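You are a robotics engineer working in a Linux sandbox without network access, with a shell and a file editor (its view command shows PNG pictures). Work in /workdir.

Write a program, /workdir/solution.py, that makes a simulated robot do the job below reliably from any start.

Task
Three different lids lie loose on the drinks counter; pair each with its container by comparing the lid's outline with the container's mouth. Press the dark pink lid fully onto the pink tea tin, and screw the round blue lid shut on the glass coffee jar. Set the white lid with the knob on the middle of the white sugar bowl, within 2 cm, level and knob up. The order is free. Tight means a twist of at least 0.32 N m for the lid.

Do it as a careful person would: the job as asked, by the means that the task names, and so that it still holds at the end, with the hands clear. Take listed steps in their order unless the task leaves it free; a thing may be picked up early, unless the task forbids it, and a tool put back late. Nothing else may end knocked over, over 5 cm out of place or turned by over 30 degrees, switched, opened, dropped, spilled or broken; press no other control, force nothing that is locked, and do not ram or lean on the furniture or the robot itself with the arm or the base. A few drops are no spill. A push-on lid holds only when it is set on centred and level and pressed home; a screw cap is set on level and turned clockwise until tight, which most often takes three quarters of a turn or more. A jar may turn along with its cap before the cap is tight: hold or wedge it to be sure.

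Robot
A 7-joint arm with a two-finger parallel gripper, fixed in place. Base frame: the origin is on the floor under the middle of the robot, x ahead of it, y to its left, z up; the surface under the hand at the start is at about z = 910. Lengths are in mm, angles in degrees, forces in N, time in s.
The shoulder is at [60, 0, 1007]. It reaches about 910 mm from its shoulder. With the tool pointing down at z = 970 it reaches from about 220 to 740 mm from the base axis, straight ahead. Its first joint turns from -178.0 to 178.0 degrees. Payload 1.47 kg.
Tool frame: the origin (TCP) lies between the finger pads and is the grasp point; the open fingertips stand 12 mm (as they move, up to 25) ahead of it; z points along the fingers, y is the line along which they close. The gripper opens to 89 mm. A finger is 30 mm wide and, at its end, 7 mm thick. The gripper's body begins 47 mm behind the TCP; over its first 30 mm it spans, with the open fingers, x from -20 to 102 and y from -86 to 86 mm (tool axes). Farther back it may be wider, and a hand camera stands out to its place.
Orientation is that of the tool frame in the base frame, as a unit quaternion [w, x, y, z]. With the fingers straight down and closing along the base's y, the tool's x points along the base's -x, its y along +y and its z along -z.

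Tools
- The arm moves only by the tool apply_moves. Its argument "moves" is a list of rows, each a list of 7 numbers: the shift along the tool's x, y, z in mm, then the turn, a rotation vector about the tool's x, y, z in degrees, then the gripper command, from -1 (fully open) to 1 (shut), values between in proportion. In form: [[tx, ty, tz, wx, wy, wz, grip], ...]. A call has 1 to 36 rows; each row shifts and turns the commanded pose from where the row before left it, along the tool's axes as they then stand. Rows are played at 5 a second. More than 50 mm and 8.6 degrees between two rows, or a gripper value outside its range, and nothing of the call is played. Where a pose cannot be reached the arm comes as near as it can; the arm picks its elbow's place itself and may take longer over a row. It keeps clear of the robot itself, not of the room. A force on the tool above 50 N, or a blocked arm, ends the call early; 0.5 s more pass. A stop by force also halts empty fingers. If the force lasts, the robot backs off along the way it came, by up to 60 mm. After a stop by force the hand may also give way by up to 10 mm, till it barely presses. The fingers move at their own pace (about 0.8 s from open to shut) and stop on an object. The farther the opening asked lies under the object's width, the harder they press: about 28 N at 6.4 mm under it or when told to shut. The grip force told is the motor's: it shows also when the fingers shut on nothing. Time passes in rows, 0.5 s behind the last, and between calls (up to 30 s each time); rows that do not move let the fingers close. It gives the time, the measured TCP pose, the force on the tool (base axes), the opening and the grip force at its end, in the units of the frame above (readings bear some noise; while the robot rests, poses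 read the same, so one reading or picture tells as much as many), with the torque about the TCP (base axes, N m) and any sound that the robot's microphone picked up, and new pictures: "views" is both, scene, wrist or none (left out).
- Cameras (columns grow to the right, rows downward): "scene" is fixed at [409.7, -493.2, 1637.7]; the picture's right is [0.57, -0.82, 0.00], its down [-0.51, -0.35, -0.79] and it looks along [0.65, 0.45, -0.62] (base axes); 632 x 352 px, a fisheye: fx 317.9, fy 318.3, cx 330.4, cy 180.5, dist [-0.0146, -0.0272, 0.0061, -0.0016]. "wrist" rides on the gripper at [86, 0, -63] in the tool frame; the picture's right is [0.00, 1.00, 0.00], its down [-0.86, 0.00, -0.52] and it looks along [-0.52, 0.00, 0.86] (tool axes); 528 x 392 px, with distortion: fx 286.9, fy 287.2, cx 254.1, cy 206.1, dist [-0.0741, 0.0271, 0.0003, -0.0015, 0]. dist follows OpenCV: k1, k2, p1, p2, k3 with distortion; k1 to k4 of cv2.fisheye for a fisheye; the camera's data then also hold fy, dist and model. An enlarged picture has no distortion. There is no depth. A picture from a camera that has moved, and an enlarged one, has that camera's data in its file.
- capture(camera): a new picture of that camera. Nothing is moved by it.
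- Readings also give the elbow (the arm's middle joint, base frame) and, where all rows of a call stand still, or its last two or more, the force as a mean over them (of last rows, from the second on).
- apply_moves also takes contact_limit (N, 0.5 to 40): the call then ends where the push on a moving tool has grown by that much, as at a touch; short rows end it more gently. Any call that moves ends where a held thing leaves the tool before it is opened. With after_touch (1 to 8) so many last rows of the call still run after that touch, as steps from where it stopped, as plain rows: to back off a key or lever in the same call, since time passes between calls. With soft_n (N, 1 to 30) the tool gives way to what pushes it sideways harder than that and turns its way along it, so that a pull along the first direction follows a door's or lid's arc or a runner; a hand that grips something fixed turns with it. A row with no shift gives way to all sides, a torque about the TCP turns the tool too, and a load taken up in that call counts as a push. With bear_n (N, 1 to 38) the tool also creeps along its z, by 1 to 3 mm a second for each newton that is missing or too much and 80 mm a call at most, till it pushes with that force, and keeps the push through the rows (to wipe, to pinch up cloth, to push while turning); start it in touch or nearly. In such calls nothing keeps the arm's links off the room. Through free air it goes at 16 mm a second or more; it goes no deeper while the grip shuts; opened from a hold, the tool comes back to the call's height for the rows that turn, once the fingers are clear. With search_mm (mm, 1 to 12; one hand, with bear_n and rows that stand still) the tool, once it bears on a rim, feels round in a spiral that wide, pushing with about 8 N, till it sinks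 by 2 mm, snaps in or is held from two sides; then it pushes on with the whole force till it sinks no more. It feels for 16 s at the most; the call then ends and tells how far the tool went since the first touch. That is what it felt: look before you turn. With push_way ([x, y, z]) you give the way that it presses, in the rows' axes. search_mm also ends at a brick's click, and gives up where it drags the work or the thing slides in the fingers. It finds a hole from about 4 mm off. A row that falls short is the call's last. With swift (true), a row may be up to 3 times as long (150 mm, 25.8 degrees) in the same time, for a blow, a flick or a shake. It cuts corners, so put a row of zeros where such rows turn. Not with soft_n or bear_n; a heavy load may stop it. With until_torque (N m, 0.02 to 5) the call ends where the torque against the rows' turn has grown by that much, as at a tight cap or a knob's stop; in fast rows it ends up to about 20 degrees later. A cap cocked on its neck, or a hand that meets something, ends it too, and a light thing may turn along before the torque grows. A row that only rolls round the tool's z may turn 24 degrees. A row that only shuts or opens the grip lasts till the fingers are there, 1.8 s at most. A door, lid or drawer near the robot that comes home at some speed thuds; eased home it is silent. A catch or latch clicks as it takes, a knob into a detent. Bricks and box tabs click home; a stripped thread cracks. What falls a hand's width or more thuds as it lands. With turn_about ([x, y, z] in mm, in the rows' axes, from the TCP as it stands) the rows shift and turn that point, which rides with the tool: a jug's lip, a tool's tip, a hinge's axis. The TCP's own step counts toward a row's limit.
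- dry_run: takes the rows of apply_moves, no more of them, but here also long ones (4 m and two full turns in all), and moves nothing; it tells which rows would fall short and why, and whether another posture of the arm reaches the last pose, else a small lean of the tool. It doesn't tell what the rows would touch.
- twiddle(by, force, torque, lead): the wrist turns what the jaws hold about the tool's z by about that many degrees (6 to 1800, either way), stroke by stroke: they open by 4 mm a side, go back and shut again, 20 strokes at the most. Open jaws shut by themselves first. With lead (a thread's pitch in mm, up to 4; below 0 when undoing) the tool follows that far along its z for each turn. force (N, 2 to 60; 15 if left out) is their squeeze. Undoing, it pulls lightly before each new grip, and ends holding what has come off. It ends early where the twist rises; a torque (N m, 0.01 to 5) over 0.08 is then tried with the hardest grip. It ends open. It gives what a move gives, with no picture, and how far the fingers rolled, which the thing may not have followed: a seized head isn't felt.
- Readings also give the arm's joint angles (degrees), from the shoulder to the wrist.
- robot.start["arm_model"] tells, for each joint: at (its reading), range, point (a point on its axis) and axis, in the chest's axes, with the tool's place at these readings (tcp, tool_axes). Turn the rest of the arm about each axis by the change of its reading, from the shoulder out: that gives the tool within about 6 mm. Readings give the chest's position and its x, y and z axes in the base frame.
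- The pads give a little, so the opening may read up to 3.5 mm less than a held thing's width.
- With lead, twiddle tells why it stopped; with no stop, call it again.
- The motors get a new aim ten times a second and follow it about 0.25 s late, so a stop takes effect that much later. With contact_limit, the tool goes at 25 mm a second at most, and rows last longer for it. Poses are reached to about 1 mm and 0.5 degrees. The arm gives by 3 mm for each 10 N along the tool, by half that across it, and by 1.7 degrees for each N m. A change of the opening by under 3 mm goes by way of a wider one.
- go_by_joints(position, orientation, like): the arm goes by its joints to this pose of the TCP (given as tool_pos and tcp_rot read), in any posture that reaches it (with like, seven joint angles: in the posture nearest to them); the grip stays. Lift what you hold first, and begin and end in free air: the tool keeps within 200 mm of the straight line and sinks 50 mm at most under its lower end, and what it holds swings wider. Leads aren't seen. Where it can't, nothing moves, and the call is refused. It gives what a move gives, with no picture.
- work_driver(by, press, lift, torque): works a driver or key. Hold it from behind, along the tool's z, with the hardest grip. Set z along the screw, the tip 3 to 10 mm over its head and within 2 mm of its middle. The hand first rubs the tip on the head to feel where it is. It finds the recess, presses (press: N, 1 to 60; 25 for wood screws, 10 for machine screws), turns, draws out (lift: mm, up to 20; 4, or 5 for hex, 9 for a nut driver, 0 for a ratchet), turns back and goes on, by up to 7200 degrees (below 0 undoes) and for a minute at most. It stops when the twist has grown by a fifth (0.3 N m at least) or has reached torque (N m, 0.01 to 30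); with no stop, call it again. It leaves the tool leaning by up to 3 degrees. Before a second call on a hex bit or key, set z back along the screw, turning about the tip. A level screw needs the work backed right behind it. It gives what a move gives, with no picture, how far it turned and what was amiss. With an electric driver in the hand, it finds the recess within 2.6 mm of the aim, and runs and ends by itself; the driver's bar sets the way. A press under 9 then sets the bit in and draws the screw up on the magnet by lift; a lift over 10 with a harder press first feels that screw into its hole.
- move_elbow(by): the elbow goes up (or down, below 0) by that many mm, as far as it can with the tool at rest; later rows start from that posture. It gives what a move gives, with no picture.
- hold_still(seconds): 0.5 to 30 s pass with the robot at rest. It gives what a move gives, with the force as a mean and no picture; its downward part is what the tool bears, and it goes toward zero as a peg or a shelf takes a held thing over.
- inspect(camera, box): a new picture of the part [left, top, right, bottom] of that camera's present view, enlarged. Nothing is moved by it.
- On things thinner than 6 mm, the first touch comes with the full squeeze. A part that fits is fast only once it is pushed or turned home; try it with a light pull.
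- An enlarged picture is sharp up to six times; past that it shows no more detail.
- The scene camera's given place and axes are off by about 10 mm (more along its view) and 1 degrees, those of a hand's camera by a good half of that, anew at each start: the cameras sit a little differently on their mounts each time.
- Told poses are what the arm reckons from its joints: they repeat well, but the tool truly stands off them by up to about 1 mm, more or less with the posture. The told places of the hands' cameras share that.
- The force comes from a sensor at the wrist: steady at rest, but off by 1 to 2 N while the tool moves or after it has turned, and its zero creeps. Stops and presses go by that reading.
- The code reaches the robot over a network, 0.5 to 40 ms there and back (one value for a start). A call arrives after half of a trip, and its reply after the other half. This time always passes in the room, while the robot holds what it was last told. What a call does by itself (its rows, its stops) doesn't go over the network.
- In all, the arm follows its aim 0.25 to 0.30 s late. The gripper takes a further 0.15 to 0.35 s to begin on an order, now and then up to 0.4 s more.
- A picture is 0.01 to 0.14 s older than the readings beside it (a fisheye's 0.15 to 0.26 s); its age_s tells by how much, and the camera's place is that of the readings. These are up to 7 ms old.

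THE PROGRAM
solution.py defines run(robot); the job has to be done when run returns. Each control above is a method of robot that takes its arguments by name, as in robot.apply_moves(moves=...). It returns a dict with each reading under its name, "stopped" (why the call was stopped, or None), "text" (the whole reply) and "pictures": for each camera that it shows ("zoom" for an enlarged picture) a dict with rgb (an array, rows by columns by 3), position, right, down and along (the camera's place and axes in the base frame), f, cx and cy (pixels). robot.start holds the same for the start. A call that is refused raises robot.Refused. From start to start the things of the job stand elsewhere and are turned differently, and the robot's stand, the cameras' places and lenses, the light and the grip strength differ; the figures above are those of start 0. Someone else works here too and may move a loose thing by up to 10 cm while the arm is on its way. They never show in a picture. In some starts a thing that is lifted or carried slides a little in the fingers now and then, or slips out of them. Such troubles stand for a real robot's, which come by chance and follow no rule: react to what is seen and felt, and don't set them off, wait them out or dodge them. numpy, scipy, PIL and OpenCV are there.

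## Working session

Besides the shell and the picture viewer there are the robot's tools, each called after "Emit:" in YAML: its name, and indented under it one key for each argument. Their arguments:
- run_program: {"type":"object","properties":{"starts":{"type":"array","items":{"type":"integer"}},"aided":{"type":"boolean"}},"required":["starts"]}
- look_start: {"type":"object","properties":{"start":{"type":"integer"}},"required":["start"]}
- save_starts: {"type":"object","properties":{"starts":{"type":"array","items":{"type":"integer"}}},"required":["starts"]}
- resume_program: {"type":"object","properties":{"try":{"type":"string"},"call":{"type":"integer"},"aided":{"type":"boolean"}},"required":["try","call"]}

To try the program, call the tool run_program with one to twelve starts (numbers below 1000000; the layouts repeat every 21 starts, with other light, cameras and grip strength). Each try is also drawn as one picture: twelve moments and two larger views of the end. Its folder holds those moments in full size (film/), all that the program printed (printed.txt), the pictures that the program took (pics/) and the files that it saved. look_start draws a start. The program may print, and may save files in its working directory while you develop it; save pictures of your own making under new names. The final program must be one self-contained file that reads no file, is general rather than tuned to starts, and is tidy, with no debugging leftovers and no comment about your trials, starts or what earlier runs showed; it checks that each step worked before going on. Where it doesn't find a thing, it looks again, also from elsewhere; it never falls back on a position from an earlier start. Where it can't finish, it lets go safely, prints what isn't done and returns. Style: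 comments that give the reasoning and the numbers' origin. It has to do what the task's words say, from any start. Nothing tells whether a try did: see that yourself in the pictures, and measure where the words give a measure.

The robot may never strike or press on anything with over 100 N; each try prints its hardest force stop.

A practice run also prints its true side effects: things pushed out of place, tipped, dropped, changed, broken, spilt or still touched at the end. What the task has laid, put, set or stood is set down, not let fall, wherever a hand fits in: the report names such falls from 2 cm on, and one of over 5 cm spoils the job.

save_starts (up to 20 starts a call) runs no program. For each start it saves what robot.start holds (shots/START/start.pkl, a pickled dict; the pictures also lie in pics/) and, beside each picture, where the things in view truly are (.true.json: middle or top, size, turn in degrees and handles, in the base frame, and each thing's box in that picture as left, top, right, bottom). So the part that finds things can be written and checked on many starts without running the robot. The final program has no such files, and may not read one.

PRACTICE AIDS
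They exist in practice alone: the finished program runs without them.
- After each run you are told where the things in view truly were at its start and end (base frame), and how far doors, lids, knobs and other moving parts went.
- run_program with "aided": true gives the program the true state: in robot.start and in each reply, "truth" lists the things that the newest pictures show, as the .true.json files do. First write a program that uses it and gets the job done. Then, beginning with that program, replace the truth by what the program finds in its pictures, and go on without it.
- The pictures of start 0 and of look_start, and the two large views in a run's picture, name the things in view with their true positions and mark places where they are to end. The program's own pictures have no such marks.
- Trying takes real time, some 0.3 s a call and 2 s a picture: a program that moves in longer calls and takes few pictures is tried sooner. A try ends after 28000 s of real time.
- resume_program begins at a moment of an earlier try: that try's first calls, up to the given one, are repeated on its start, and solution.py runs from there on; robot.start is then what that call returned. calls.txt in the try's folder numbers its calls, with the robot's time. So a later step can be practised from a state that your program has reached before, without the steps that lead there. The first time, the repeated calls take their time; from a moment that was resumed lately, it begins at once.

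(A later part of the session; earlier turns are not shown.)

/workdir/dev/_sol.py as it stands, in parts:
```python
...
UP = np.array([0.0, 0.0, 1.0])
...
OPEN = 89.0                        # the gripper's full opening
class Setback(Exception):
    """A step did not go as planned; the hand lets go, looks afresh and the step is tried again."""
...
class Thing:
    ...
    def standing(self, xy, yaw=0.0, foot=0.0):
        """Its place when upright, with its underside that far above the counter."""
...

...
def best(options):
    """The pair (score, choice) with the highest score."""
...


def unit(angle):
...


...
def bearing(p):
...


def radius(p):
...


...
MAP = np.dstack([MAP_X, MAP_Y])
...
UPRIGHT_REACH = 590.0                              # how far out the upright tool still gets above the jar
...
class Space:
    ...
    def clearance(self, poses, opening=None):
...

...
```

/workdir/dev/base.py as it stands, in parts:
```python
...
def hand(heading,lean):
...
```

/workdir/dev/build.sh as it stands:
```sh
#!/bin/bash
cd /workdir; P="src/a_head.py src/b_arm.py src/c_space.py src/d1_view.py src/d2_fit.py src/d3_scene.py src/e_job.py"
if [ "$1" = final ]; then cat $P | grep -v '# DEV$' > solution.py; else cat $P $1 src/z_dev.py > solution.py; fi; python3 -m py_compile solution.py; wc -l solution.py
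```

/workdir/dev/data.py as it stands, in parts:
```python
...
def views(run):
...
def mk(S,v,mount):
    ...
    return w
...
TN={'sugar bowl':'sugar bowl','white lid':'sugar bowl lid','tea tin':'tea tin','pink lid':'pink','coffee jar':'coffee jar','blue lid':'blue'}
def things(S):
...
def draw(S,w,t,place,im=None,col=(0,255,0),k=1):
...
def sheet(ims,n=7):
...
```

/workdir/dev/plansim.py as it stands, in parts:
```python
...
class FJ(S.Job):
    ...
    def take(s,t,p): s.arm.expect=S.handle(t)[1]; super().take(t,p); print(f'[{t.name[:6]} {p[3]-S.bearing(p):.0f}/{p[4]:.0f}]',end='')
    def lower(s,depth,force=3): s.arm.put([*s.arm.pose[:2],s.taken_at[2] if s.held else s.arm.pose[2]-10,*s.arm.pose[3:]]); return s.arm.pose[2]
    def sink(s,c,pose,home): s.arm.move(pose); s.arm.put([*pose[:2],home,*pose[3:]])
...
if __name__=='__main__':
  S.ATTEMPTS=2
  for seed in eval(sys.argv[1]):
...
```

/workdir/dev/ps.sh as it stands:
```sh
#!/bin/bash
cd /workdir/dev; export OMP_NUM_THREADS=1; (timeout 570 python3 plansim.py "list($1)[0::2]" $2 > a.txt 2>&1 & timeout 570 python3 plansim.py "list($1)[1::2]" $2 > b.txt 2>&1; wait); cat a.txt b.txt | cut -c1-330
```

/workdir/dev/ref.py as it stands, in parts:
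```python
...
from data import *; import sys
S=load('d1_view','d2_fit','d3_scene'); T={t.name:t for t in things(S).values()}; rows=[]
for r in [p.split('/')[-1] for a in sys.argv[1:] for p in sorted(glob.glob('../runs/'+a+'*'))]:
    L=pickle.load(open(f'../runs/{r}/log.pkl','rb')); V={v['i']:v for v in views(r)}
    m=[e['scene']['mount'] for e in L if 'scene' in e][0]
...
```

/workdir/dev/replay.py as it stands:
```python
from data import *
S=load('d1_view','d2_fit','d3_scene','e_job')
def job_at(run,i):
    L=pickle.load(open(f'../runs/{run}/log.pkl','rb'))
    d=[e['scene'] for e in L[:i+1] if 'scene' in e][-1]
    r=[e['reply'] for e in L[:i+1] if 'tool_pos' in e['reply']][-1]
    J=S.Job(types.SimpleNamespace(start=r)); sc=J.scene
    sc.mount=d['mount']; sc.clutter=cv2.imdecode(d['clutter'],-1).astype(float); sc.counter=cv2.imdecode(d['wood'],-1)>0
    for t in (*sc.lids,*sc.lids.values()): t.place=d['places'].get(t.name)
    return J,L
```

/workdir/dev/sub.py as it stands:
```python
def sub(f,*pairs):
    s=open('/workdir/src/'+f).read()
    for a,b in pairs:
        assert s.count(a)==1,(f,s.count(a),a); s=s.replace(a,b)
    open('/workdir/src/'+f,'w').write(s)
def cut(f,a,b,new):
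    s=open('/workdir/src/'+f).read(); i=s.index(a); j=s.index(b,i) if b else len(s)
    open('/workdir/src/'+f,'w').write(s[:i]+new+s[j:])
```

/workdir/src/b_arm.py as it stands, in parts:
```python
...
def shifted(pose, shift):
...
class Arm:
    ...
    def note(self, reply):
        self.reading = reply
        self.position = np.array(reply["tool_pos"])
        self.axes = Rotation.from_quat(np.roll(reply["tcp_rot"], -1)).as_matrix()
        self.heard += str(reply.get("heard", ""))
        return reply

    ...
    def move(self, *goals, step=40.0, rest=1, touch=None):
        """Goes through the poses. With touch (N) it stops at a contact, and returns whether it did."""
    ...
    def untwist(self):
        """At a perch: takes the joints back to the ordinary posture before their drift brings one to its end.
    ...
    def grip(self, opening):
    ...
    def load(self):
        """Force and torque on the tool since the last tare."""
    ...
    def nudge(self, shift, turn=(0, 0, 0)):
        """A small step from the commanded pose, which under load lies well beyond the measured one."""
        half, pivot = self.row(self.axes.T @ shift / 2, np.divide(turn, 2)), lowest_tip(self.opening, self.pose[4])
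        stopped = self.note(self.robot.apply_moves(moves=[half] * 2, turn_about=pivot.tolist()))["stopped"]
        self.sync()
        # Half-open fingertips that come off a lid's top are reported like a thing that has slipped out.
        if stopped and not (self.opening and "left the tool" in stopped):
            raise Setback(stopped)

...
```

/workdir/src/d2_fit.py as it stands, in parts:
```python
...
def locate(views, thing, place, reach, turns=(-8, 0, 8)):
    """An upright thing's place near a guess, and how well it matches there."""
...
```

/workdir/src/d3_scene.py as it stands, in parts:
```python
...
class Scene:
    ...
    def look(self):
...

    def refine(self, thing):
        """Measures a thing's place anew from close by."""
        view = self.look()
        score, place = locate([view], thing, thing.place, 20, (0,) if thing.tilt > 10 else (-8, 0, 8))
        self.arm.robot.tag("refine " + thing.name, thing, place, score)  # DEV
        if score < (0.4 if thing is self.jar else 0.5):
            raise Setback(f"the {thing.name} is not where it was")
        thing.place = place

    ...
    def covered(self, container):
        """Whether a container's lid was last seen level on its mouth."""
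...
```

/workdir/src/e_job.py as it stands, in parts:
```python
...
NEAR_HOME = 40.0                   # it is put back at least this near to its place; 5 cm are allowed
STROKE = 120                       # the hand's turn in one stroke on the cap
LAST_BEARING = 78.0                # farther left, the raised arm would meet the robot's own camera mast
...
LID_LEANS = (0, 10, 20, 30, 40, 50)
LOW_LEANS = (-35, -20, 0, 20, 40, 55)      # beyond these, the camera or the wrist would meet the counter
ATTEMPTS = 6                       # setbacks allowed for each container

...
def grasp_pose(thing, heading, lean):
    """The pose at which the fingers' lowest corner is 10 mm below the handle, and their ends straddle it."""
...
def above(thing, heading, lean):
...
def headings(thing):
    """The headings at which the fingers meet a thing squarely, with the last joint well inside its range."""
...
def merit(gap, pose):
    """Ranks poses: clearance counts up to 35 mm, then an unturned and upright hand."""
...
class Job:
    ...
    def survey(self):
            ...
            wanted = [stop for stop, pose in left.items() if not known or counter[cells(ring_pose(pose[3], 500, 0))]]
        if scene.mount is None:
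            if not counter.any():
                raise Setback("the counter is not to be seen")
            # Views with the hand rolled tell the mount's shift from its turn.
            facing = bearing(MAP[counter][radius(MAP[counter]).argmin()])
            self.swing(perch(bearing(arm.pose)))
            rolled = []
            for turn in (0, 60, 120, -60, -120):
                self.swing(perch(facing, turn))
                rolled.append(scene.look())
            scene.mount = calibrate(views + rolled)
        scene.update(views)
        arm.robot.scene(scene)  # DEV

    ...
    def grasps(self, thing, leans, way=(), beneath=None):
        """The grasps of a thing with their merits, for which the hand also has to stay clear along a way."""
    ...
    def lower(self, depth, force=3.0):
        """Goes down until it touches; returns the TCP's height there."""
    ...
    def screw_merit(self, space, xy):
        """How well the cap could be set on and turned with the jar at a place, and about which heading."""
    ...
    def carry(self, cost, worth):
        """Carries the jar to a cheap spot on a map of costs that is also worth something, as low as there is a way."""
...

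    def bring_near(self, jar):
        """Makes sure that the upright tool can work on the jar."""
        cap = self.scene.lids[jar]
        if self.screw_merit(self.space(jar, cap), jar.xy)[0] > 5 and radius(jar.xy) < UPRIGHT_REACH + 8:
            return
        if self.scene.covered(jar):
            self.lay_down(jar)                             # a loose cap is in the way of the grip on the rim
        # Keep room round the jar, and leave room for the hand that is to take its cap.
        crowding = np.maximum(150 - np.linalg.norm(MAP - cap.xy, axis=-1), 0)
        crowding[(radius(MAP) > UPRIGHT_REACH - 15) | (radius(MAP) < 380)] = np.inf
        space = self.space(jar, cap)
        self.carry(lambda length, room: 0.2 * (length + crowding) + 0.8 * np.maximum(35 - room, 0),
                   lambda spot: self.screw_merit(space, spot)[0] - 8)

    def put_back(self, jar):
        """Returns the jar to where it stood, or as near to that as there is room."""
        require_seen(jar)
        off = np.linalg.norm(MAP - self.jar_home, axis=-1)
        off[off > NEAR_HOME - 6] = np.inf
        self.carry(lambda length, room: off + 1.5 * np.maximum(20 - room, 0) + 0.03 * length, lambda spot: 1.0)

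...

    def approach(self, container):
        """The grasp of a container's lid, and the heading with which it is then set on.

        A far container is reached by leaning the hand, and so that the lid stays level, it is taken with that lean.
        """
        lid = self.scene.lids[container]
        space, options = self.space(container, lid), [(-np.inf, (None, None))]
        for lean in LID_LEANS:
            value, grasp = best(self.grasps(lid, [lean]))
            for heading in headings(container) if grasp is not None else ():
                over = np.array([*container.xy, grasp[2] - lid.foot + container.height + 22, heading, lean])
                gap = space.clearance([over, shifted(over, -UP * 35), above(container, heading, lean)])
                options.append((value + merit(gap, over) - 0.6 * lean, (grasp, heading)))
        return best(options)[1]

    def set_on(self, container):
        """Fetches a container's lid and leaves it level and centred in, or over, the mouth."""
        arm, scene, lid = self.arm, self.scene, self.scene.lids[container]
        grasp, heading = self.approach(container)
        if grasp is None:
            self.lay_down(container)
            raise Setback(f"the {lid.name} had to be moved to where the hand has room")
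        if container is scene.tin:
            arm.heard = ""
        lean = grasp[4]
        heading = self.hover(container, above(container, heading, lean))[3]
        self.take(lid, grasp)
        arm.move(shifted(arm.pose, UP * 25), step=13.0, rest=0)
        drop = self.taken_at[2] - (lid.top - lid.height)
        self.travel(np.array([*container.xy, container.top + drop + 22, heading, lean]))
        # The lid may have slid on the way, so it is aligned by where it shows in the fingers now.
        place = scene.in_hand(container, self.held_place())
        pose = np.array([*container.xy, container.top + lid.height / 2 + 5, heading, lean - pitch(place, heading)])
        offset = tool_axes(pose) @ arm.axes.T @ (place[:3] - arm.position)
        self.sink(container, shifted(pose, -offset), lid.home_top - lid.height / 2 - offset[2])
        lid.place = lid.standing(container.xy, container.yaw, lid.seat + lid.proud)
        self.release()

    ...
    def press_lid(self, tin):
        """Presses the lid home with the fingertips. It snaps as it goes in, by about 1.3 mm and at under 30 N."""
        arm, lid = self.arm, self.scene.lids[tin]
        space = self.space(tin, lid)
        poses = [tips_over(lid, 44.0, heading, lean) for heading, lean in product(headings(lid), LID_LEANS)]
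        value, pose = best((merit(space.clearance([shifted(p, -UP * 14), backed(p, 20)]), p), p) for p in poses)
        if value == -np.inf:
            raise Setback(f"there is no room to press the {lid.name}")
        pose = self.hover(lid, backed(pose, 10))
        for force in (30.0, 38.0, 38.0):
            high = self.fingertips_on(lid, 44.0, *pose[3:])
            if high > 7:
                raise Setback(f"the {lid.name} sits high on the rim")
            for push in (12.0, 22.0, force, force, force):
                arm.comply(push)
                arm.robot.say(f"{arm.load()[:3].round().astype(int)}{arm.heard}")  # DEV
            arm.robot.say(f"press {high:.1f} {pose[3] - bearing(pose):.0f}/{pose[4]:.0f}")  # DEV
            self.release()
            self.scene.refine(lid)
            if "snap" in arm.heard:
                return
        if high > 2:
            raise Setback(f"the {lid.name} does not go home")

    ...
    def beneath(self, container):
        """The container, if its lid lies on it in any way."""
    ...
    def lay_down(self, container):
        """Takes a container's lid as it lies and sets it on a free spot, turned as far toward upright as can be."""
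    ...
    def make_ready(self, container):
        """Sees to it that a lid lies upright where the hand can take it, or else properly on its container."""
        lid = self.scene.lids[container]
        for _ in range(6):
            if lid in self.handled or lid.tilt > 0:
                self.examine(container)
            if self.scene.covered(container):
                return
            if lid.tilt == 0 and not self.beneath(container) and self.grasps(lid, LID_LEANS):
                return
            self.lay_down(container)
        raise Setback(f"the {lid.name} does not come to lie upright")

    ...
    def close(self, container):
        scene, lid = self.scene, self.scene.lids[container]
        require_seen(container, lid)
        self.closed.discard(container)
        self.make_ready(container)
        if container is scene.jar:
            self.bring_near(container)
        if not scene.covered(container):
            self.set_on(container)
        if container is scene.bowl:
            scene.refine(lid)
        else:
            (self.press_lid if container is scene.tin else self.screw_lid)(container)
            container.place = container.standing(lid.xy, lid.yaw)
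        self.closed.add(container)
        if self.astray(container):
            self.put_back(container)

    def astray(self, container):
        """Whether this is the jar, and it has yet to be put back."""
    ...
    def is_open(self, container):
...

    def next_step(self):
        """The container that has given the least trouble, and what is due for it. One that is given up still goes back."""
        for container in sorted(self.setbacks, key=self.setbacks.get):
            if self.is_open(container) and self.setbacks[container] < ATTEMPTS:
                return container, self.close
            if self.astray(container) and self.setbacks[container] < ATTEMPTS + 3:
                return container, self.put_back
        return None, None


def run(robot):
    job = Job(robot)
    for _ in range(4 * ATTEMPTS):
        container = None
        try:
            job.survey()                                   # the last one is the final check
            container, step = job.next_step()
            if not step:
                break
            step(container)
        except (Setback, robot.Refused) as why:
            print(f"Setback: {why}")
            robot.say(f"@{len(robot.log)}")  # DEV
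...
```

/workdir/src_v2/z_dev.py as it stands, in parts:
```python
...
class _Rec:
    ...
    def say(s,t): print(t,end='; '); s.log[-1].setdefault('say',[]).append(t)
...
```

```bash
cd /workdir/dev && python3 - <<'E'
from sub import *
cut('e_job.py','    def bring_near(self, jar):','    def put_back(self, jar):','''    def bring_near(self, hindered=None):
        """Carries the jar to where the upright tool can work on it, and away from a container that it hinders."""
        scene, jar = self.scene, self.scene.jar
        if scene.covered(jar) and jar not in self.closed:
            self.lay_down(jar)                             # a loose cap is in the way of the grip on the rim
        # The open hand needs 150 mm between the jar and the middle of whatever it takes or sets on.
        crowding = np.where((radius(MAP) > UPRIGHT_REACH - 15) | (radius(MAP) < 380), np.inf, 0.0)
        for container, lid in scene.lids.items():
            if lid.place is not None and self.is_open(container):
                crowding += np.maximum(150 - np.linalg.norm(MAP - lid.xy, axis=-1), 0)
        if hindered:
            crowding[np.linalg.norm(MAP - hindered.xy, axis=-1) < 150] = np.inf
        space = self.space(jar, scene.lids[jar])
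        self.carry(lambda length, room: 0.2 * (length + crowding) + 0.8 * np.maximum(35 - room, 0),
                   lambda spot: self.screw_merit(space, spot)[0] - 8)

''')
cut('e_job.py','    def approach(self, container):','        if container is scene.tin:\n            arm.heard','''    def over_mouth(self, container):
        """For each lean, the merit and the heading with which the hand would best set a container's lid on."""
        lid = self.scene.lids[container]
        space, options = self.space(container, lid), {lean: [] for lean in LID_LEANS}
        hovering = replace(lid, place=lid.standing(container.xy, container.yaw, container.height + 22))
        for lean, heading in product(LID_LEANS, headings(container)):
            over = grasp_pose(hovering, heading, lean)
            gap = space.clearance([over, shifted(over, -UP * 35), above(container, heading, lean)])
            options[lean].append((merit(gap - 3, over) - 0.6 * lean, heading))
        return {lean: best(options[lean]) for lean in LID_LEANS}

    def make_room(self, container):
        """Moves the jar if it is too far out for its cap, or too near to this container for the hand."""
        jar = self.scene.jar
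        if container is jar:
            if self.screw_merit(self.space(jar, self.scene.lids[jar]), jar.xy)[0] < 5 or radius(jar.xy) > UPRIGHT_REACH + 8:
                self.bring_near()
        elif jar.place is not None and np.linalg.norm(jar.xy - container.xy) < 150:
            if best(self.over_mouth(container).values())[0] == -np.inf or self.setbacks[container] > 2:
                self.bring_near(container)

    def set_on(self, container):
        """Fetches a container's lid and leaves it level and centred in, or over, the mouth.

        A far container is reached by leaning the hand, and so that the lid stays level, it is taken with that lean.
        """
        arm, scene, lid = self.arm, self.scene, self.scene.lids[container]
        value, choice = best((setting + taking, (grasp, heading)) for lean, (setting, heading) in self.over_mouth(container).items()
                             for taking, grasp in self.grasps(lid, [lean]))
        if value == -np.inf:
            self.lay_down(container)
            raise Setback(f"the {lid.name} had to be moved to where the hand has room")
        grasp, heading = choice
''')
sub('e_job.py',
("""        if container is scene.jar:
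            self.bring_near(container)
""","""        self.make_room(container)
"""),
("""        self.closed.add(container)
        if self.astray(container):
            self.put_back(container)
""","""        self.closed.add(container)
"""))
cut('e_job.py','    def next_step(self):','\n\ndef run(robot):','''    def next_step(self):
        """The container that has given the least trouble, and what is due for it.

        The jar goes back late, as it may have been moved to make room; it does so even if its cap is given up.
        """
        options = [(-np.inf, (None, None))]
        for container, count in self.setbacks.items():
            if self.is_open(container) and count < ATTEMPTS:
                options.append((-count, (container, self.close)))
            elif self.astray(container) and count < ATTEMPTS + 3:
                options.append((-count - 3.5, (container, self.put_back)))
        return best(options)[1]
''')
E
cd ..; dev/build.sh; dev/ps.sh "[14,2114,2135,2156,2177,2198,4214,4235,4256,4277,15,12]" v
```

```text
1577 solution.py
14 15s [white  30/0][coffee 0/25][pink l 13/10][blue l -45/0]!the blue lid does not get tight; <close/screw_lid>!the blue lid does not get tight; <close/screw_lid>[blue l 0/25]Not done: the coffee jar is not closed; 
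2135 14s [white  30/0][coffee 0/25][pink l 13/10][blue l 0/0]!the blue lid does not get tight; <close/screw_lid>!the blue lid does not get tight; <close/screw_lid>[blue l 0/25]Not done: the coffee jar is not closed; 
2177 13s [white  30/0][coffee 0/25][pink l 13/10][blue l 15/0]!the blue lid does not get tight; <close/screw_lid>!the blue lid does not get tight; <close/screw_lid>[blue l 0/25]Not done: the coffee jar is not closed; 
4214 13s [white  30/0][coffee 0/25][pink l 13/10][blue l -45/0]!the blue lid does not get tight; <close/screw_lid>!the blue lid does not get tight; <close/screw_lid>[blue l 0/25]Not done: the coffee jar is not closed; 
4256 14s [white  30/0][pink l 13/20][coffee 0/25][blue l -45/0]!the blue lid does not get tight; <close/screw_lid>!the blue lid does not get tight; <close/screw_lid>[blue l 0/25]Not done: the coffee jar is not closed; 
15 16s [white  0/20][pink l -24/10][coffee -0/45][blue l 0/0]!the blue lid does not get tight; <close/screw_lid>!the blue lid does not get tight; <close/screw_lid>[blue l 0/45]Not done: the coffee jar is not closed; 
2114 15s [white  45/0][coffee 0/25][pink l 13/10][blue l 0/0]!the blue lid does not get tight; <close/screw_lid>!the blue lid does not get tight; <close/screw_lid>[blue l 0/25]Not done: the coffee jar is not closed; 
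2156 15s [white  30/0][coffee 0/25][pink l 13/10][blue l 15/0]!the blue lid does not get tight; <close/screw_lid>!the blue lid does not get tight; <close/screw_lid>[blue l 0/25]Not done: the coffee jar is not closed; 
2198 15s [white  60/0][coffee 0/25][pink l 13/10][blue l 0/0]!the blue lid does not get tight; <close/screw_lid>!the blue lid does not get tight; <close/screw_lid>[blue l 0/25]Not done: the coffee jar is not closed; 
4235 16s [white  30/0][coffee 0/25][pink l 105/10][blue l -45/0]!the blue lid does not get tight; <close/screw_lid>!the blue lid does not get tight; <close/screw_lid>[blue l 0/25]Not done: the coffee jar is not closed; 
4277 13s [white  30/0][pink l 13/10][coffee 0/25][blue l -45/0]!the blue lid does not get tight; <close/screw_lid>!the blue lid does not get tight; <close/screw_lid>[blue l 0/25]Not done: the coffee jar is not closed; 
12 16s [white  75/0][pink l 155/0][coffee 0/25][blue l -30/0]!the blue lid does not get tight; <close/screw_lid>!the blue lid does not get tight; <close/screw_lid>[blue l 0/25]Not done: the coffee jar is not closed; 
```

```bash
cd /workdir && sed -i 's/s.arm.pose\[2\]-10,/s.arm.pose[2]-11.3,/; s/S.ATTEMPTS=2/S.ATTEMPTS=4/' dev/plansim.py && dev/ps.sh "list(range(0,21))+list(range(4200,4250))"
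```

```text
(no output)
```

```bash
cd /workdir && python3 - <<'E'
import pickle,glob,numpy as np
for p in sorted(glob.glob('runs/03[45]*')):
    L=pickle.load(open(p+'/log.pkl','rb'))
    J=np.array([e['reply']['joint angles'] for e in L if 'joint angles' in e['reply']])
    print(p[5:],len(J),J.min(0).round().astype(int),J.max(0).round().astype(int),sum('out of reach' in e['reply']['text'] for e in L))
E
cd dev; python3 ref.py 035
```

```text
034_start1 362 [ -60  -57  -80   55  -30  -32 -146] [ 92  41  80 161  54 126 120] 0
034_start9 335 [  -3  -54  -93   59  -32  -59 -138] [ 93  39  59 158  44 110 157] 0
035_start74 204 [-172  -68  -51   56  -54  -23 -133] [  0  37 101 152  78 118  91] 0
035_start75 209 [ -59  -53  -35   46  -26   46 -156] [  8  40  29 127  10 112 122] 0
035_start76 192 [   4  -55  -40   46  -31   32 -146] [ 95  37  22 142  21 114 120] 0
035_start77 331 [  -3  -53  -23   56  -23   46 -120] [ 86  26  36 148  30 114 113] 0
035_start78 191 [ -66  -54  -35   47  -28   35 -108] [ 10  44  22 136  28 110 122] 0
035_start79 187 [ -96  -59  -26   52  -24   46 -126] [ 86  37  66 159  53 136 133] 0
035_start80 195 [   5  -52  -18   53  -19   31 -115] [ 78  34  25 154  20 106 118] 0
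035_start81 194 [-145  -67  -18   58  -78   31 -123] [-35  35  58 150  41 103 105] 0
035_start82 195 [   8  -52  -19   51  -17   51 -116] [ 77  37  17 149  24 115 116] 0
035_start83 189 [   0  -54  -17   53  -26   -2 -139] [ 75  37  50 158  30 100 110] 0
035_start84 186 [   6  -53  -22   56  -20   46 -135] [ 81  35  36 153  25 102 111] 0
035_start85 184 [  -5  -53  -42   54  -28   26 -146] [ 86  41  26 151  31 104 112] 0
examine pink lid     n5 d [0.51 0.81 0.83] s [0.89 0.89 0.91]
held blue lid        n12 d [0.58 0.74 1.21] s [0.67 0.72 0.86]
held pink lid        n11 d [0.8  1.51 2.15] s [0.69 0.77 0.85]
held white lid       n12 d [0.68 1.45 2.27] s [0.68 0.7  0.77]
refine blue lid      n82 d [1.17 2.26 3.54] s [0.63 0.7  0.89]
refine coffee jar    n36 d [1.02 1.51 2.21] s [0.49 0.6  0.83]
refine pink lid      n39 d [1.01 1.63 2.1 ] s [0.78 0.87 0.95]
refine sugar bowl    n12 d [0.65 1.04 1.57] s [0.81 0.82 0.86]
refine tea tin       n11 d [0.54 0.87 1.31] s [0.76 0.81 0.85]
refine white lid     n24 d [0.51 1.11 1.34] s [0.63 0.65 0.87]
```

```bash
cd /workdir/dev; python3 jt.py 035_start74 25 | head -24;  python3 jt.py 035_start79 30 | head -8
```

```text
0 _run_code/<module>/run b-89 r386 z319 t-91 l0 [-89 -10   0  83   0 106  91] elb 3 -0 
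18 survey/swing/move b-98 r380 z240 t0 l-0 [-150  -23   39  103   15   95  -14] elb -22 83 
29 hover/travel/move b-59 r510 z110 t-0 l-0 [-170  -34   90   99   35   83  -25] elb 107 138 
30 hover/travel/raise_elbow b-59 r511 z110 t-0 l-0 [-172  -22  101  100   22   77  -16] elb 93 89 
32 hover/travel/move b-30 r317 z91 t45 l-0 [-88 -47  43 138  30  81 -75] elb -71 177 
33 hover/travel/raise_elbow b-30 r318 z91 t45 l-0 [-47 -32  14 140   8  72 -52] elb -106 46 
63 look_from/swing/move b-87 r345 z466 t0 l61 [-40 -56 -14 117 -45  65  31] elb -138 -167 
67 travel/swing/move b-103 r381 z241 t-0 l0 [-24 -36 -51 102 -29 102  28] elb 14 -153 
69 hover/travel/untwist b-61 r381 z239 t-0 l0 [-31 -19 -23 104  -8  93   7] elb -32 -42 
71 hover/travel/move b-61 r668 z154 t-27 l20 [-62  25   6  74 -14  64  35] elb 172 1 
121 travel/swing/move b-92 r381 z241 t-0 l-0 [-28 -28 -46 102 -20  97  20] elb -11 -110 
123 hover/travel/untwist b-48 r380 z240 t-0 l-0 [-38 -17  -8 104  -2  93   2] elb -33 -13 
179 screw_lid/comply/nudge b-49 r572 z192 t-40 l0 [-26  24 -34  66  14  93  32] elb 160 37 
243 run/survey/untwist b-48 r380 z240 t0 l0 [-48 -17   0 104   0  93   0] elb -35 -1 
0 _run_code/<module>/run b3 r260 z377 t177 l-0 [-96 -46  32  80  34 136 133] elb 56 175 
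29 hover/travel/move b78 r491 z90 t15 l0 [ 14   7  66 108  -6  69 -10] elb 68 -29 
47 run/survey/untwist b58 r380 z241 t0 l0 [ 34 -18  19 104   6  93  -6] elb -34 33 
53 look_from/swing/move b74 r329 z420 t25 l50 [ 86 -49 -13 116  11  67 -26] elb -184 -49 
151 fingertips_on/settle/move b53 r574 z204 t60 l-0 [ 40  24  19  62  -8  95 -56] elb 163 -20 
237 look_from/swing/move b74 r330 z420 t25 l50 [ 81 -49 -11 116  14  67 -29] elb -184 -33 
```

```bash
cd /workdir/dev && python3 - <<'E'
from sub import *
sub('e_job.py',("for turn in (0, 60, 120, -60, -120):","for turn in (60, 120, -120, -60, 0):"),
("""                rolled.append(scene.look())
""","""                rolled.append(scene.look())
            arm.untwist()
"""))
import pickle,glob
for p in sorted(glob.glob('/workdir/runs/0*')):
    try: L=pickle.load(open(p+'/log.pkl','rb'))
    except Exception: continue
    ev=[(i,e['stack'][-3:-1],round(e['reply']['tool_pos'][2]-910)) for i,e in enumerate(L) if isinstance(e,dict) and 'stack' in e and 'left the tool' in (e['reply'].get('stopped') or '') and 'comply' not in e['stack']]
    if ev: print(p[14:],ev)
E
```

```text
014_start2 [(70, ['close_tin', 'lift_off'], 148)]
015_start18 [(90, ['release', 'ease'], 140), (177, ['release', 'ease'], 191)]
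015_start2 [(34, ['cover_bowl', 'offer'], 130)]
016_start2 [(109, ['run', 'run'], 111)]
016_start30 [(32, ['run', 'run'], 199)]
017_start18 [(46, ['<module>', 'run'], 173), (47, ['run', 'run'], 166)]
019_start0 [(83, ['release', 'ease'], 140), (145, ['release', 'ease'], 192), (164, ['release', 'ease'], 191)]
019_start1 [(37, ['offer', 'travel'], 137), (154, ['release', 'ease'], 190), (173, ['release', 'ease'], 191), (188, ['release', 'ease'], 190)]
019_start3 [(190, ['release', 'ease'], 191)]
020_start11 [(194, ['release', 'ease'], 192)]
020_start2 [(65, ['release', 'ease'], 140)]
020_start5 [(191, ['release', 'ease'], 190)]
020_start7 [(83, ['release', 'ease'], 140), (166, ['release', 'ease'], 190)]
020_start8 [(149, ['release', 'ease'], 191), (166, ['release', 'ease'], 192)]
020_start9 [(192, ['release', 'ease'], 190)]
021_start12 [(35, ['offer', 'travel'], 86), (135, ['release', 'ease'], 190), (157, ['release', 'ease'], 190), (192, ['offer', 'travel'], 138), (213, ['offer', 'travel'], 136)]
021_start13 [(35, ['offer', 'travel'], 138), (182, ['release', 'ease'], 191), (217, ['offer', 'travel'], 135)]
021_start14 [(95, ['release', 'ease'], 140), (175, ['release', 'ease'], 191), (190, ['release', 'ease'], 191)]
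021_start15 [(146, ['offer', 'travel'], 205), (193, ['release', 'ease'], 193), (234, ['release', 'ease'], 191), (247, ['release', 'ease'], 191)]
021_start16 [(78, ['release', 'ease'], 139), (158, ['release', 'ease'], 191), (176, ['release', 'ease'], 191)]
021_start17 [(83, ['release', 'ease'], 140), (165, ['release', 'ease'], 191)]
021_start19 [(150, ['release', 'ease'], 191)]
021_start20 [(79, ['release', 'ease'], 140), (156, ['release', 'ease'], 192), (172, ['release', 'ease'], 192)]
021_start39 [(77, ['release', 'ease'], 139), (173, ['release', 'ease'], 191), (189, ['release', 'ease'], 191)]
023_start0 [(82, ['press_lid', 'ease'], 140), (201, ['release', 'ease'], 192), (217, ['release', 'ease'], 191)]
023_start4 [(85, ['fingertips_on', 'settle'], 145), (149, ['release', 'ease'], 192), (169, ['release', 'ease'], 191), (187, ['release', 'ease'], 190), (264, ['fingertips_on', 'settle'], 144), (286, ['fingertips_on', 'settle'], 146), (310, ['fingertips_on', 'settle'], 144)]
023_start6 [(92, ['press_lid', 'ease'], 139), (164, ['release', 'ease'], 192), (186, ['release', 'ease'], 191), (202, ['release', 'ease'], 191)]
024_start1 [(205, ['release', 'ease'], 190), (277, ['release', 'ease'], 190)]
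024_start10 [(158, ['release', 'ease'], 193), (178, ['release', 'ease'], 191), (197, ['release', 'ease'], 191), (217, ['release', 'ease'], 191)]
024_start2 [(150, ['release', 'ease'], 192), (189, ['release', 'ease'], 191), (207, ['release', 'ease'], 191)]
024_start3 [(185, ['release', 'ease'], 193), (223, ['release', 'ease'], 191)]
024_start4 [(123, ['release', 'ease'], 192), (157, ['release', 'ease'], 191), (225, ['release', 'ease'], 139)]
024_start5 [(187, ['release', 'ease'], 192), (228, ['release', 'ease'], 190), (242, ['release', 'ease'], 190)]
024_start7 [(200, ['release', 'ease'], 191)]
024_start8 [(88, ['release', 'ease'], 140), (161, ['release', 'ease'], 193), (182, ['release', 'ease'], 191), (196, ['release', 'ease'], 192)]
025_start10 [(21, ['run', 'ease'], 185)]
026_start10 [(23, ['run', 'ease'], 193)]
027_start10 [(23, ['run', 'ease'], 192)]
028_start10 [(42, ['run', 'ease'], 192)]
029_start12 [(34, ['set_on', 'travel'], 136)]
029_start17 [(72, ['set_on', 'travel'], 72)]
029_start18 [(35, ['set_on', 'travel'], 168)]
```

```bash
cd /workdir && cat > dev/h3.py <<'E'


# ---- dev hook: leaves each lid askew on its container once, to practise the recovery
_sink = Job.sink; _done = set()
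def _sink2(self, container, pose, home):
    if container in _done: return _sink(self, container, pose, home)
    _done.add(container)
    g = np.random.default_rng(int(abs(self.arm.robot.start['tool_pos'][0]) * 10) + len(container.name))
    off = g.uniform(4, 22)
    self.arm.move(shifted(pose, np.append(off * unit(g.uniform(0, 360)), 5)))
    self.arm.grip(OPEN); self.held = None
    raise Setback(f"HOOK {container.name} {off:.0f}")
Job.sink = _sink2
E
python3 - <<'E'
import sys; sys.path.insert(0,'dev')
from sub import *
sub('e_job.py',("""                arm.robot.say(f"{arm.load()[:3].round().astype(int)}{arm.heard}")  # DEV
""",""),("{pose[4]:.0f}\")  # DEV","{pose[4]:.0f} {arm.heard}\")  # DEV"),("ATTEMPTS = 6  ","ATTEMPTS = 8  "))
E
dev/build.sh dev/h3.py
```

```text
1590 solution.py
```

Emit:
run_program:
  starts: [77,3,6,8]
  aided: true

```text
start 77: the program ran to its end; ended at 834 s after 473 calls; force stops 0; side effects: none; picture: runs/036_start77/film.png
truly, at the start (base frame, mm): tea tin middle [634.0, 286.0, 966.0], turned 28.0 degrees; sugar bowl lid middle [221.0, 499.0, 928.0], turned 33.0 degrees; sugar bowl middle [327.0, 398.0, 942.0], turned -94.0 degrees; coffee jar middle [567.0, 382.0, 991.0], turned 7.0 degrees; lid middle [241.0, 268.0, 923.0], turned 135.0 degrees; lid middle [368.0, 197.0, 919.0], turned 135.0 degrees; paper cup middle [57.0, 537.0, 965.0], turned -25.0 degrees; water jug middle [340.0, 622.0, 1015.0], turned -65.0 degrees
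truly, at the end (base frame, mm): tea tin middle [634.0, 286.0, 966.0], turned 28.0 degrees; sugar bowl lid middle [328.0, 399.0, 986.0], turned 120.0 degrees; sugar bowl middle [328.0, 399.0, 942.0], turned -96.0 degrees; coffee jar middle [570.0, 380.0, 991.0], turned 0.0 degrees; kitchen scale tare button middle [523.0, 21.0, 929.0], slid to -0.0 (shut 0.0, open 2.0)
truly, parts that move: third wall cupboard cupboard door turns from 0 (shut) to 94 (open) degrees: 0 at the start, 0 to 0 on the way, 0 at the end; kitchen scale tare button slides from 0 (shut) to 2 (open) mm: -0 at the start, -0 to -0 on the way, -0 at the end; right drinks counter cupboard door turns from 0 (shut) to 94 (open) degrees: 0 at the start, 0 to 0 on the way, 0 at the end; left drinks counter cupboard door turns from 0 (shut) to 94 (open) degrees: 0 at the start, 0 to 0 on the way, 0 at the end
Setback: HOOK sugar bowl 11
@42; Setback: HOOK tea tin 8
@90; Setback: HOOK coffee jar 11
@124; examine white lid 0.79 tilt 15 foot 59.9; examine white lid 1.00 tilt 1 foot -1.0; Setback: the white lid is not where it was
@180; examine pink lid 0.87 tilt 17 foot 91.9; examine pink lid 0.95 tilt 2 foot -5.8; sink pink lid 1.1; press 1.0 1/10 snap; examine blue lid 0.93 tilt 2 foot -4.4; sink blue lid 2.8; screw 2.3 ; screw 1.3 ; screw -0.3 13 22 25 32 44; examine white lid 1.00 tilt 1 foot -1.0; sink white lid -0.5; cpu 143

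start 3: the program ran to its end; ended at 923 s after 510 calls; force stops 0; side effects: none; picture: runs/036_start3/film.png
truly, at the start (base frame, mm): tea tin middle [718.0, 148.0, 966.0], turned -106.0 degrees; sugar bowl lid middle [284.0, 178.0, 928.0], turned -162.0 degrees; sugar bowl middle [417.0, 301.0, 942.0], turned 20.0 degrees; coffee jar middle [715.0, 411.0, 991.0], turned 138.0 degrees; paper cup middle [236.0, 358.0, 965.0], turned -25.0 degrees; water jug middle [519.0, 442.0, 1015.0], turned -65.0 degrees; sponge middle [332.0, 516.0, 926.0]; lid middle [420.0, 89.0, 923.0], turned 135.0 degrees; spray bottle middle [460.0, 629.0, 1045.0], turned -45.0 degrees
truly, at the end (base frame, mm): tea tin middle [718.0, 148.0, 966.0], turned -106.0 degrees; sugar bowl lid middle [418.0, 301.0, 986.0], turned -97.0 degrees; sugar bowl middle [417.0, 301.0, 942.0], turned 20.0 degrees; coffee jar middle [715.0, 414.0, 991.0], turned 135.0 degrees
truly, parts that move: kitchen scale tare button slides from 0 (shut) to 2 (open) mm: -0 at the start, -0 to -0 on the way, -0 at the end; second wall cupboard cupboard door turns from 0 (shut) to 94 (open) degrees: 0 at the start, 0 to 0 on the way, 0 at the end; left drinks counter cupboard door turns from 0 (shut) to 94 (open) degrees: 0 at the start, 0 to 0 on the way, 0 at the end
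Setback: HOOK sugar bowl 16
@42; Setback: HOOK tea tin 4
@77; Setback: HOOK coffee jar 16
@123; examine white lid 0.85 tilt 0 foot 65.2; examine white lid 1.00 tilt 0 foot 0.3; sink white lid -0.2; Setback: the white lid is not where it was
@193; examine pink lid 0.90 tilt 13 foot 94.1; examine pink lid 0.93 tilt 2 foot -5.0; sink pink lid 2.7; press 2.7 -29/20 snap; examine blue lid 0.93 tilt 178 foot -3.3; examine blue lid 0.99 tilt 88 foot -0.2; examine blue lid 0.93 tilt 2 foot -3.0; sink blue lid 4.0; screw 3.6 ; screw 2.2 ; screw 0.8 15 17 31 40 39 45; examine white lid 0.70 tilt 1 foot 58.2; cpu 146

start 6: the program ran to its end; ended at 943 s after 521 calls; force stops 0; side effects: none; picture: runs/036_start6/film.png
truly, at the start (base frame, mm): tea tin middle [483.0, 431.0, 966.0], turned -4.0 degrees; sugar bowl lid middle [144.0, 506.0, 928.0], turned -27.0 degrees; sugar bowl middle [210.0, 397.0, 942.0], turned -13.0 degrees; coffee jar middle [523.0, 551.0, 991.0], turned -140.0 degrees; paper cup middle [-1.0, 536.0, 965.0], turned -25.0 degrees; lid middle [182.0, 267.0, 923.0], turned 135.0 degrees; water jug middle [282.0, 622.0, 1015.0], turned -65.0 degrees; lid middle [310.0, 197.0, 919.0], turned 135.0 degrees
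truly, at the end (base frame, mm): tea tin middle [482.0, 430.0, 966.0], turned -4.0 degrees; sugar bowl lid middle [210.0, 396.0, 986.0], turned -16.0 degrees; sugar bowl middle [210.0, 397.0, 942.0], turned -12.0 degrees; coffee jar middle [525.0, 550.0, 991.0], turned -147.0 degrees; kitchen scale tare button middle [523.0, 21.0, 929.0], slid to -0.0 (shut 0.0, open 2.0)
truly, parts that move: third wall cupboard cupboard door turns from 0 (shut) to 94 (open) degrees: 0 at the start, 0 to 0 on the way, 0 at the end; kitchen scale tare button slides from 0 (shut) to 2 (open) mm: -0 at the start, -0 to -0 on the way, -0 at the end
Setback: HOOK sugar bowl 13
@42; Setback: HOOK tea tin 11
@76; Setback: HOOK coffee jar 13
@123; examine white lid 0.82 tilt 0 foot 64.7; examine white lid 1.00 tilt 0 foot -0.5; Setback: the white lid is not where it was
@181; examine pink lid 0.91 tilt 20 foot 89.8; examine pink lid 0.97 tilt 2 foot -4.8; sink pink lid 14.6; F1 cop[13. 40.]; sink pink lid 1.6; press 2.3 -50/0 snap; examine blue lid 1.00 tilt 179 foot 3.8; examine blue lid 0.99 tilt 88 foot -0.4; examine blue lid 0.98 tilt 1 foot -3.1; sink blue lid 2.9; screw 3.1 ; screw 2.0 ; screw 0.4 18 20 35 42; examine white lid 1.00 tilt 0 foot -0.2; sink white lid -0.3; cpu 157

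start 8: the program ran to its end; ended at 989 s after 544 calls; force stops 0; side effects: none; picture: runs/036_start8/film.png
truly, at the start (base frame, mm): tea tin middle [445.0, 250.0, 966.0], turned 49.0 degrees; sugar bowl lid middle [124.0, 433.0, 928.0], turned 156.0 degrees; sugar bowl middle [371.0, 441.0, 942.0], turned 34.0 degrees; coffee jar middle [551.0, 439.0, 991.0], turned 164.0 degrees; lid middle [320.0, 207.0, 919.0], turned 135.0 degrees; kitchen scale tare button middle [523.0, 21.0, 929.0], slid to -0.0 (shut 0.0, open 2.0); lid middle [193.0, 278.0, 923.0], turned 135.0 degrees; kitchen scale middle [544.0, 120.0, 919.0], turned -45.0 degrees
truly, at the end (base frame, mm): tea tin middle [445.0, 250.0, 966.0], turned 48.0 degrees; sugar bowl lid middle [371.0, 443.0, 986.0], turned 129.0 degrees; sugar bowl middle [370.0, 442.0, 942.0], turned 34.0 degrees; coffee jar middle [550.0, 441.0, 991.0], turned 164.0 degrees; lid middle [445.0, 250.0, 1017.0], turned -42.0 degrees; kitchen scale tare button middle [523.0, 21.0, 929.0], slid to -0.0 (shut 0.0, open 2.0)
truly, parts that move: kitchen scale tare button slides from 0 (shut) to 2 (open) mm: -0 at the start, -0 to -0 on the way, -0 at the end; third wall cupboard cupboard door turns from 0 (shut) to 94 (open) degrees: 0 at the start, 0 to 0 on the way, 0 at the end; spray bottle trigger turns from 0 (shut) to 20 (open) degrees: -0 at the start, -0 to -0 on the way, -0 at the end
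e blue lid 0.75 tilt 91 foot -2.3; Setback: there is no room to take the blue lid
@334; examine blue lid 0.79 tilt 86 foot -2.5; Setback: there is no room to take the blue lid
@361; examine blue lid 0.74 tilt 91 foot -2.9; Setback: there is no room to take the blue lid
@388; examine blue lid 0.81 tilt 86 foot -2.7; Setback: there is no room to take the blue lid
@415; examine blue lid 0.79 tilt 87 foot -2.1; Setback: there is no room to take the blue lid
@442; examine blue lid 0.73 tilt 91 foot -2.6; Setback: there is no room to take the blue lid
@469; examine blue lid 0.77 tilt 91 foot -1.8; Setback: there is no room to take the blue lid
@496; Not done: the coffee jar is not closed
cpu 215
```

```bash
cd /workdir && grep -v '^ *$' runs/036_start8/printed.txt | head -6 | cut -c1-420; python3 dev/show.py 036_start77 170 180 'sugar bowl lid' | cut -c1-200; python3 dev/show.py 036_start6 180 181 'sugar bowl lid' | cut -c1-200;  python3 dev/show.py 036_start3 189 193 'sugar bowl lid' | cut -c1-200; python3 dev/show.py 036_start8 333 334 blue; cd dev; cat > pic.py <<'E'
# pic.py run:call ... -> the wrist pictures with the estimate drawn
from data import *; import sys
S=load('d1_view','d2_fit','d3_scene'); T={t.name:t for t in things(S).values()}; ims=[]
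for a in sys.argv[1:]:
    r,i=a.split(':'); i=int(i); L=pickle.load(open(f'../runs/{r}/log.pkl','rb')); v=[v for v in views(r) if v['i']<=i][-1]
    m=[e['scene']['mount'] for e in L if 'scene' in e][0]; w=mk(S,v,m); e=L[v['i']]; txt=f"{r} {v['i']}"
    w.bgr=np.clip(w.bgr*(190/max(np.percentile(w.bgr,97),60)),0,255).astype(np.uint8)
    if 'est' in e:
        kind,n=e['tags'][0].split(' ',1); p,s=e['est']; draw(S,w,T[n],p); txt+=f' {kind} {s:.2f}'; print(txt,p,e['truth'].get(TN[n],{}).get('centre'))
    cv2.putText(w.bgr,txt,(3,14),0,0.5,(0,255,255),1); ims.append(w.bgr)
sheet(ims,2 if len(ims) in (2,4) else min(3,len(ims)))
E
python3 pic.py 036_start77:179 036_start6:180 036_start3:192 036_start8:333
```

```text
Setback: HOOK sugar bowl 12
@42; Setback: HOOK tea tin 17
@76; Setback: HOOK coffee jar 12
@124; examine white lid 0.80 tilt 10 foot 64.2; examine white lid 1.00 tilt 0 foot 0.0; sink white lid -0.2; examine pink lid 0.86 tilt 176 foot -6.3; examine pink lid 0.88 tilt 92 foot 1.8; examine pink lid 0.98 tilt 3 foot -6.1; sink pink lid 1.9; press 1.7 16/20 snap; examine blue lid 0.75 tilt 91 foot -2.3; Setback: there is no room to take the blue lid
@334; examine blue lid 0.79 tilt 86 foot -2.5; Setback: there is no room to take the blue lid
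@361; examine blue lid 0.74 tilt 91 foot -2.9; Setback: there is no room to take the blue lid
170 make_ready/examine/look capture {'camera': 'wrist'} | [418,227,928] y-46.0 t0
171 feel_top/travel/move 14  t315.1 [416.5,227.2,995.4] F[0.1,-0.1,-0.2] T[0.01,0.02,0.01] o89.0 g0.0   | [418,227,928] y-46.0 t0
172 examine/feel_top/grip 2  t317.3 [416.6,227.2,995.7] F[0.1,-0.2,-0.1] T[0.01,0.01,0] o2.6 g0.1   | [418,227,928] y-46.0 t0
173 examine/feel_top/move 17 {'contact_limit': 2.5} t321.0 [417.1,227.2,970] F[-0.1,0.1,0.5] T[-0.04,0,0] o2.6 g0.2  stopped in row 16: the force on the tool changed by as much as was asked | [418,227
174 examine/feel_top/move 4  t322.3 [416.4,226.9,995.6] F[-0.1,-0.1,-0.3] T[0.02,-0.02,0.01] o2.6 g0.1   | [418,227,928] y-46.0 t0
175 examine/feel_top/grip 2  t324.3 [416.4,226.9,995.5] F[0.2,0,-0.1] T[0.01,0.03,0.01] o89.0 g0.1   | [418,227,928] y-46.0 t0
176 hover/travel/move 10  t327.9 [325.5,399.2,1019.6] F[0.2,-0.1,-0.2] T[0,0.02,0.01] o89.0 g0.0   | [418,227,928] y-46.0 t0
177 hover/refine/look capture {'camera': 'wrist'} | [418,227,928] y-46.0 t0
178 hover/travel/move 12  t331.1 [416.5,227.5,999.4] F[0,0.2,0.2] T[-0.03,0,0] o89.0 g0.1   | [418,288,928] y-46.0 t0
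179 hover/refine/look capture {'camera': 'wrist'} | [418,291,928] y-46.0 t0
180 hover/refine/look capture {'camera': 'wrist'} | [324,306,928] y-94.0 t0
189 sink/lower/move 13 {'contact_limit': 3.0} t361.4 [417.4,301,1013.3] F[0.1,0.2,0.2] T[-0.02,-0.02,0.01] o19.6 g27.8  stopped in row 9: the force on the tool changed by as much as was asked | [418,3
190 set_on/release/grip 2  t363.4 [417.1,301.2,1013.1] F[-0.2,0,0] T[0,-0.03,0] o88.3 g0.1   | [418,301,986] y-97.0 t0
191 set_on/release/move 5  t364.9 [417.1,300.5,1058.1] F[0.1,0.2,-0.3] T[-0.02,0.01,-0.01] o88.3 g0.0   | [418,301,986] y-97.0 t0
192 close/refine/look capture {'camera': 'wrist'} | [418,301,986] y-97.0 t0
333 make_ready/examine/look capture {'camera': 'wrist'} | [444,316,943] y174.0 t90
036_start77 179 refine 0.03 [425.86 240.7  928.    -0.21   0.     0.  ] [418.0, 291.0, 928.0]
036_start6 180 refine 0.03 [359.22 300.78 928.    -4.23   0.     0.  ] [324.0, 306.0, 928.0]
036_start3 192 refine 0.46 [412.   313.49 986.     0.     0.     0.  ] [418.0, 301.0, 986.0]
036_start8 333 examine 0.75 [443.37 313.23 939.67   4.13  89.03  -9.11] [444.0, 316.0, 943.0]
```

View /workdir/dev/m.png

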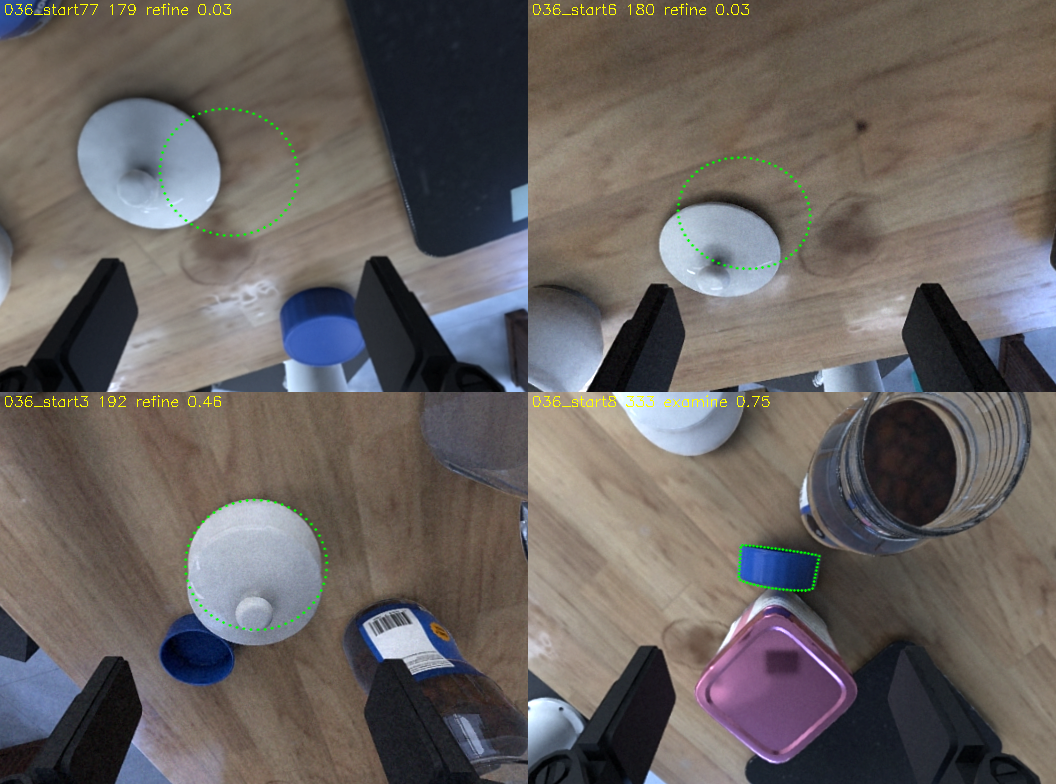

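```bash
cd /workdir/dev && python3 - <<'E'
from sub import *
sub('d3_scene.py',("    def refine(self, thing):","    def refine(self, thing, reach=20):"),
("locate([view], thing, thing.place, 20, (0,)","locate([view], thing, thing.place, reach, (0,)"))
sub('e_job.py',("""            scene.refine(lid)
        else:""","""            scene.refine(lid, 3)                           # looking farther would find the bowl's white belly
        else:"""),
("""            if lid.tilt == 0 and not self.beneath(container) and self.grasps(lid, LID_LEANS):
                return
            self.lay_down(container)
""","""            if not self.beneath(container):
                if lid.tilt == 0 and self.grasps(lid, LID_LEANS):
                    return
                if self.beside_jar(lid) and not self.grasps(lid, LOW_LEANS):
                    self.bring_near(lid)
            self.lay_down(container)
"""),
("""        elif jar.place is not None and np.linalg.norm(jar.xy - container.xy) < 150:
""","""        elif self.beside_jar(container):
"""),
("""    def bring_near(self, hindered=None):
        \"\"\"Carries the jar to where the upright tool can work on it, and away from a container that it hinders.\"\"\"
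""","""    def beside_jar(self, thing):
        return self.scene.jar.place is not None and np.linalg.norm(self.scene.jar.xy - thing.xy) < ELBOW_ROOM

    def bring_near(self, hindered=None):
        \"\"\"Carries the jar to where the upright tool can work on it, and away from a thing that it hinders.\"\"\"
"""),
("        # The open hand needs 150 mm between the jar and the middle of whatever it takes or sets on.\n",""),
("np.maximum(150 - np.linalg.norm(MAP - lid.xy, axis=-1), 0)","0.8 * np.maximum(ELBOW_ROOM - np.linalg.norm(MAP - lid.xy, axis=-1), 0)"),
("axis=-1) < 150] = np.inf","axis=-1) < ELBOW_ROOM] = np.inf"),
("STROKE = 120 ","ELBOW_ROOM = 175.0                 # this far from a thing, the jar is clear of the hand and its camera at any heading\nSTROKE = 120 "))
E
cd ..; cat > dev/h4.py <<'E'


# ---- dev hook: turns the white lid over once, to practise the recovery
_take = Job.take
def _take2(self, thing, pose):
    if thing in self.handled or thing.name != "white lid":
        return _take(self, thing, pose)
    pose = best(self.grasps(thing, [-35]))[1]
    if pose is None: pose = best(self.grasps(thing, [-20]))[1]
    _take(self, thing, pose)
    arm = self.arm
    up = shifted(arm.pose, UP * 65)
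    arm.move(up)
    up = up.copy(); up[4] = 0; arm.move(up); up = up.copy(); up[3] = bearing(up); arm.move(up)
    up = up.copy(); up[4] = 72; arm.move(up)
    with suppress(Setback): self.lower(65)
    arm.grip(OPEN); self.held = None
    u = shifted(arm.pose, UP * 100); u[4] = 40; arm.move(u)
    raise Setback(f"HOOK {thing.name} {pose[4]} {up[4]} {arm.robot.truth['sugar bowl lid']['tilt']}")
Job.take = _take2
_init = Job.__init__
def _init2(self, robot):
    _init(self, robot); self.setbacks[self.scene.tin] = self.setbacks[self.scene.jar] = 99
Job.__init__ = _init2
ATTEMPTS = 4
E
dev/build.sh dev/h4.py
```

```text
1608 solution.py
```

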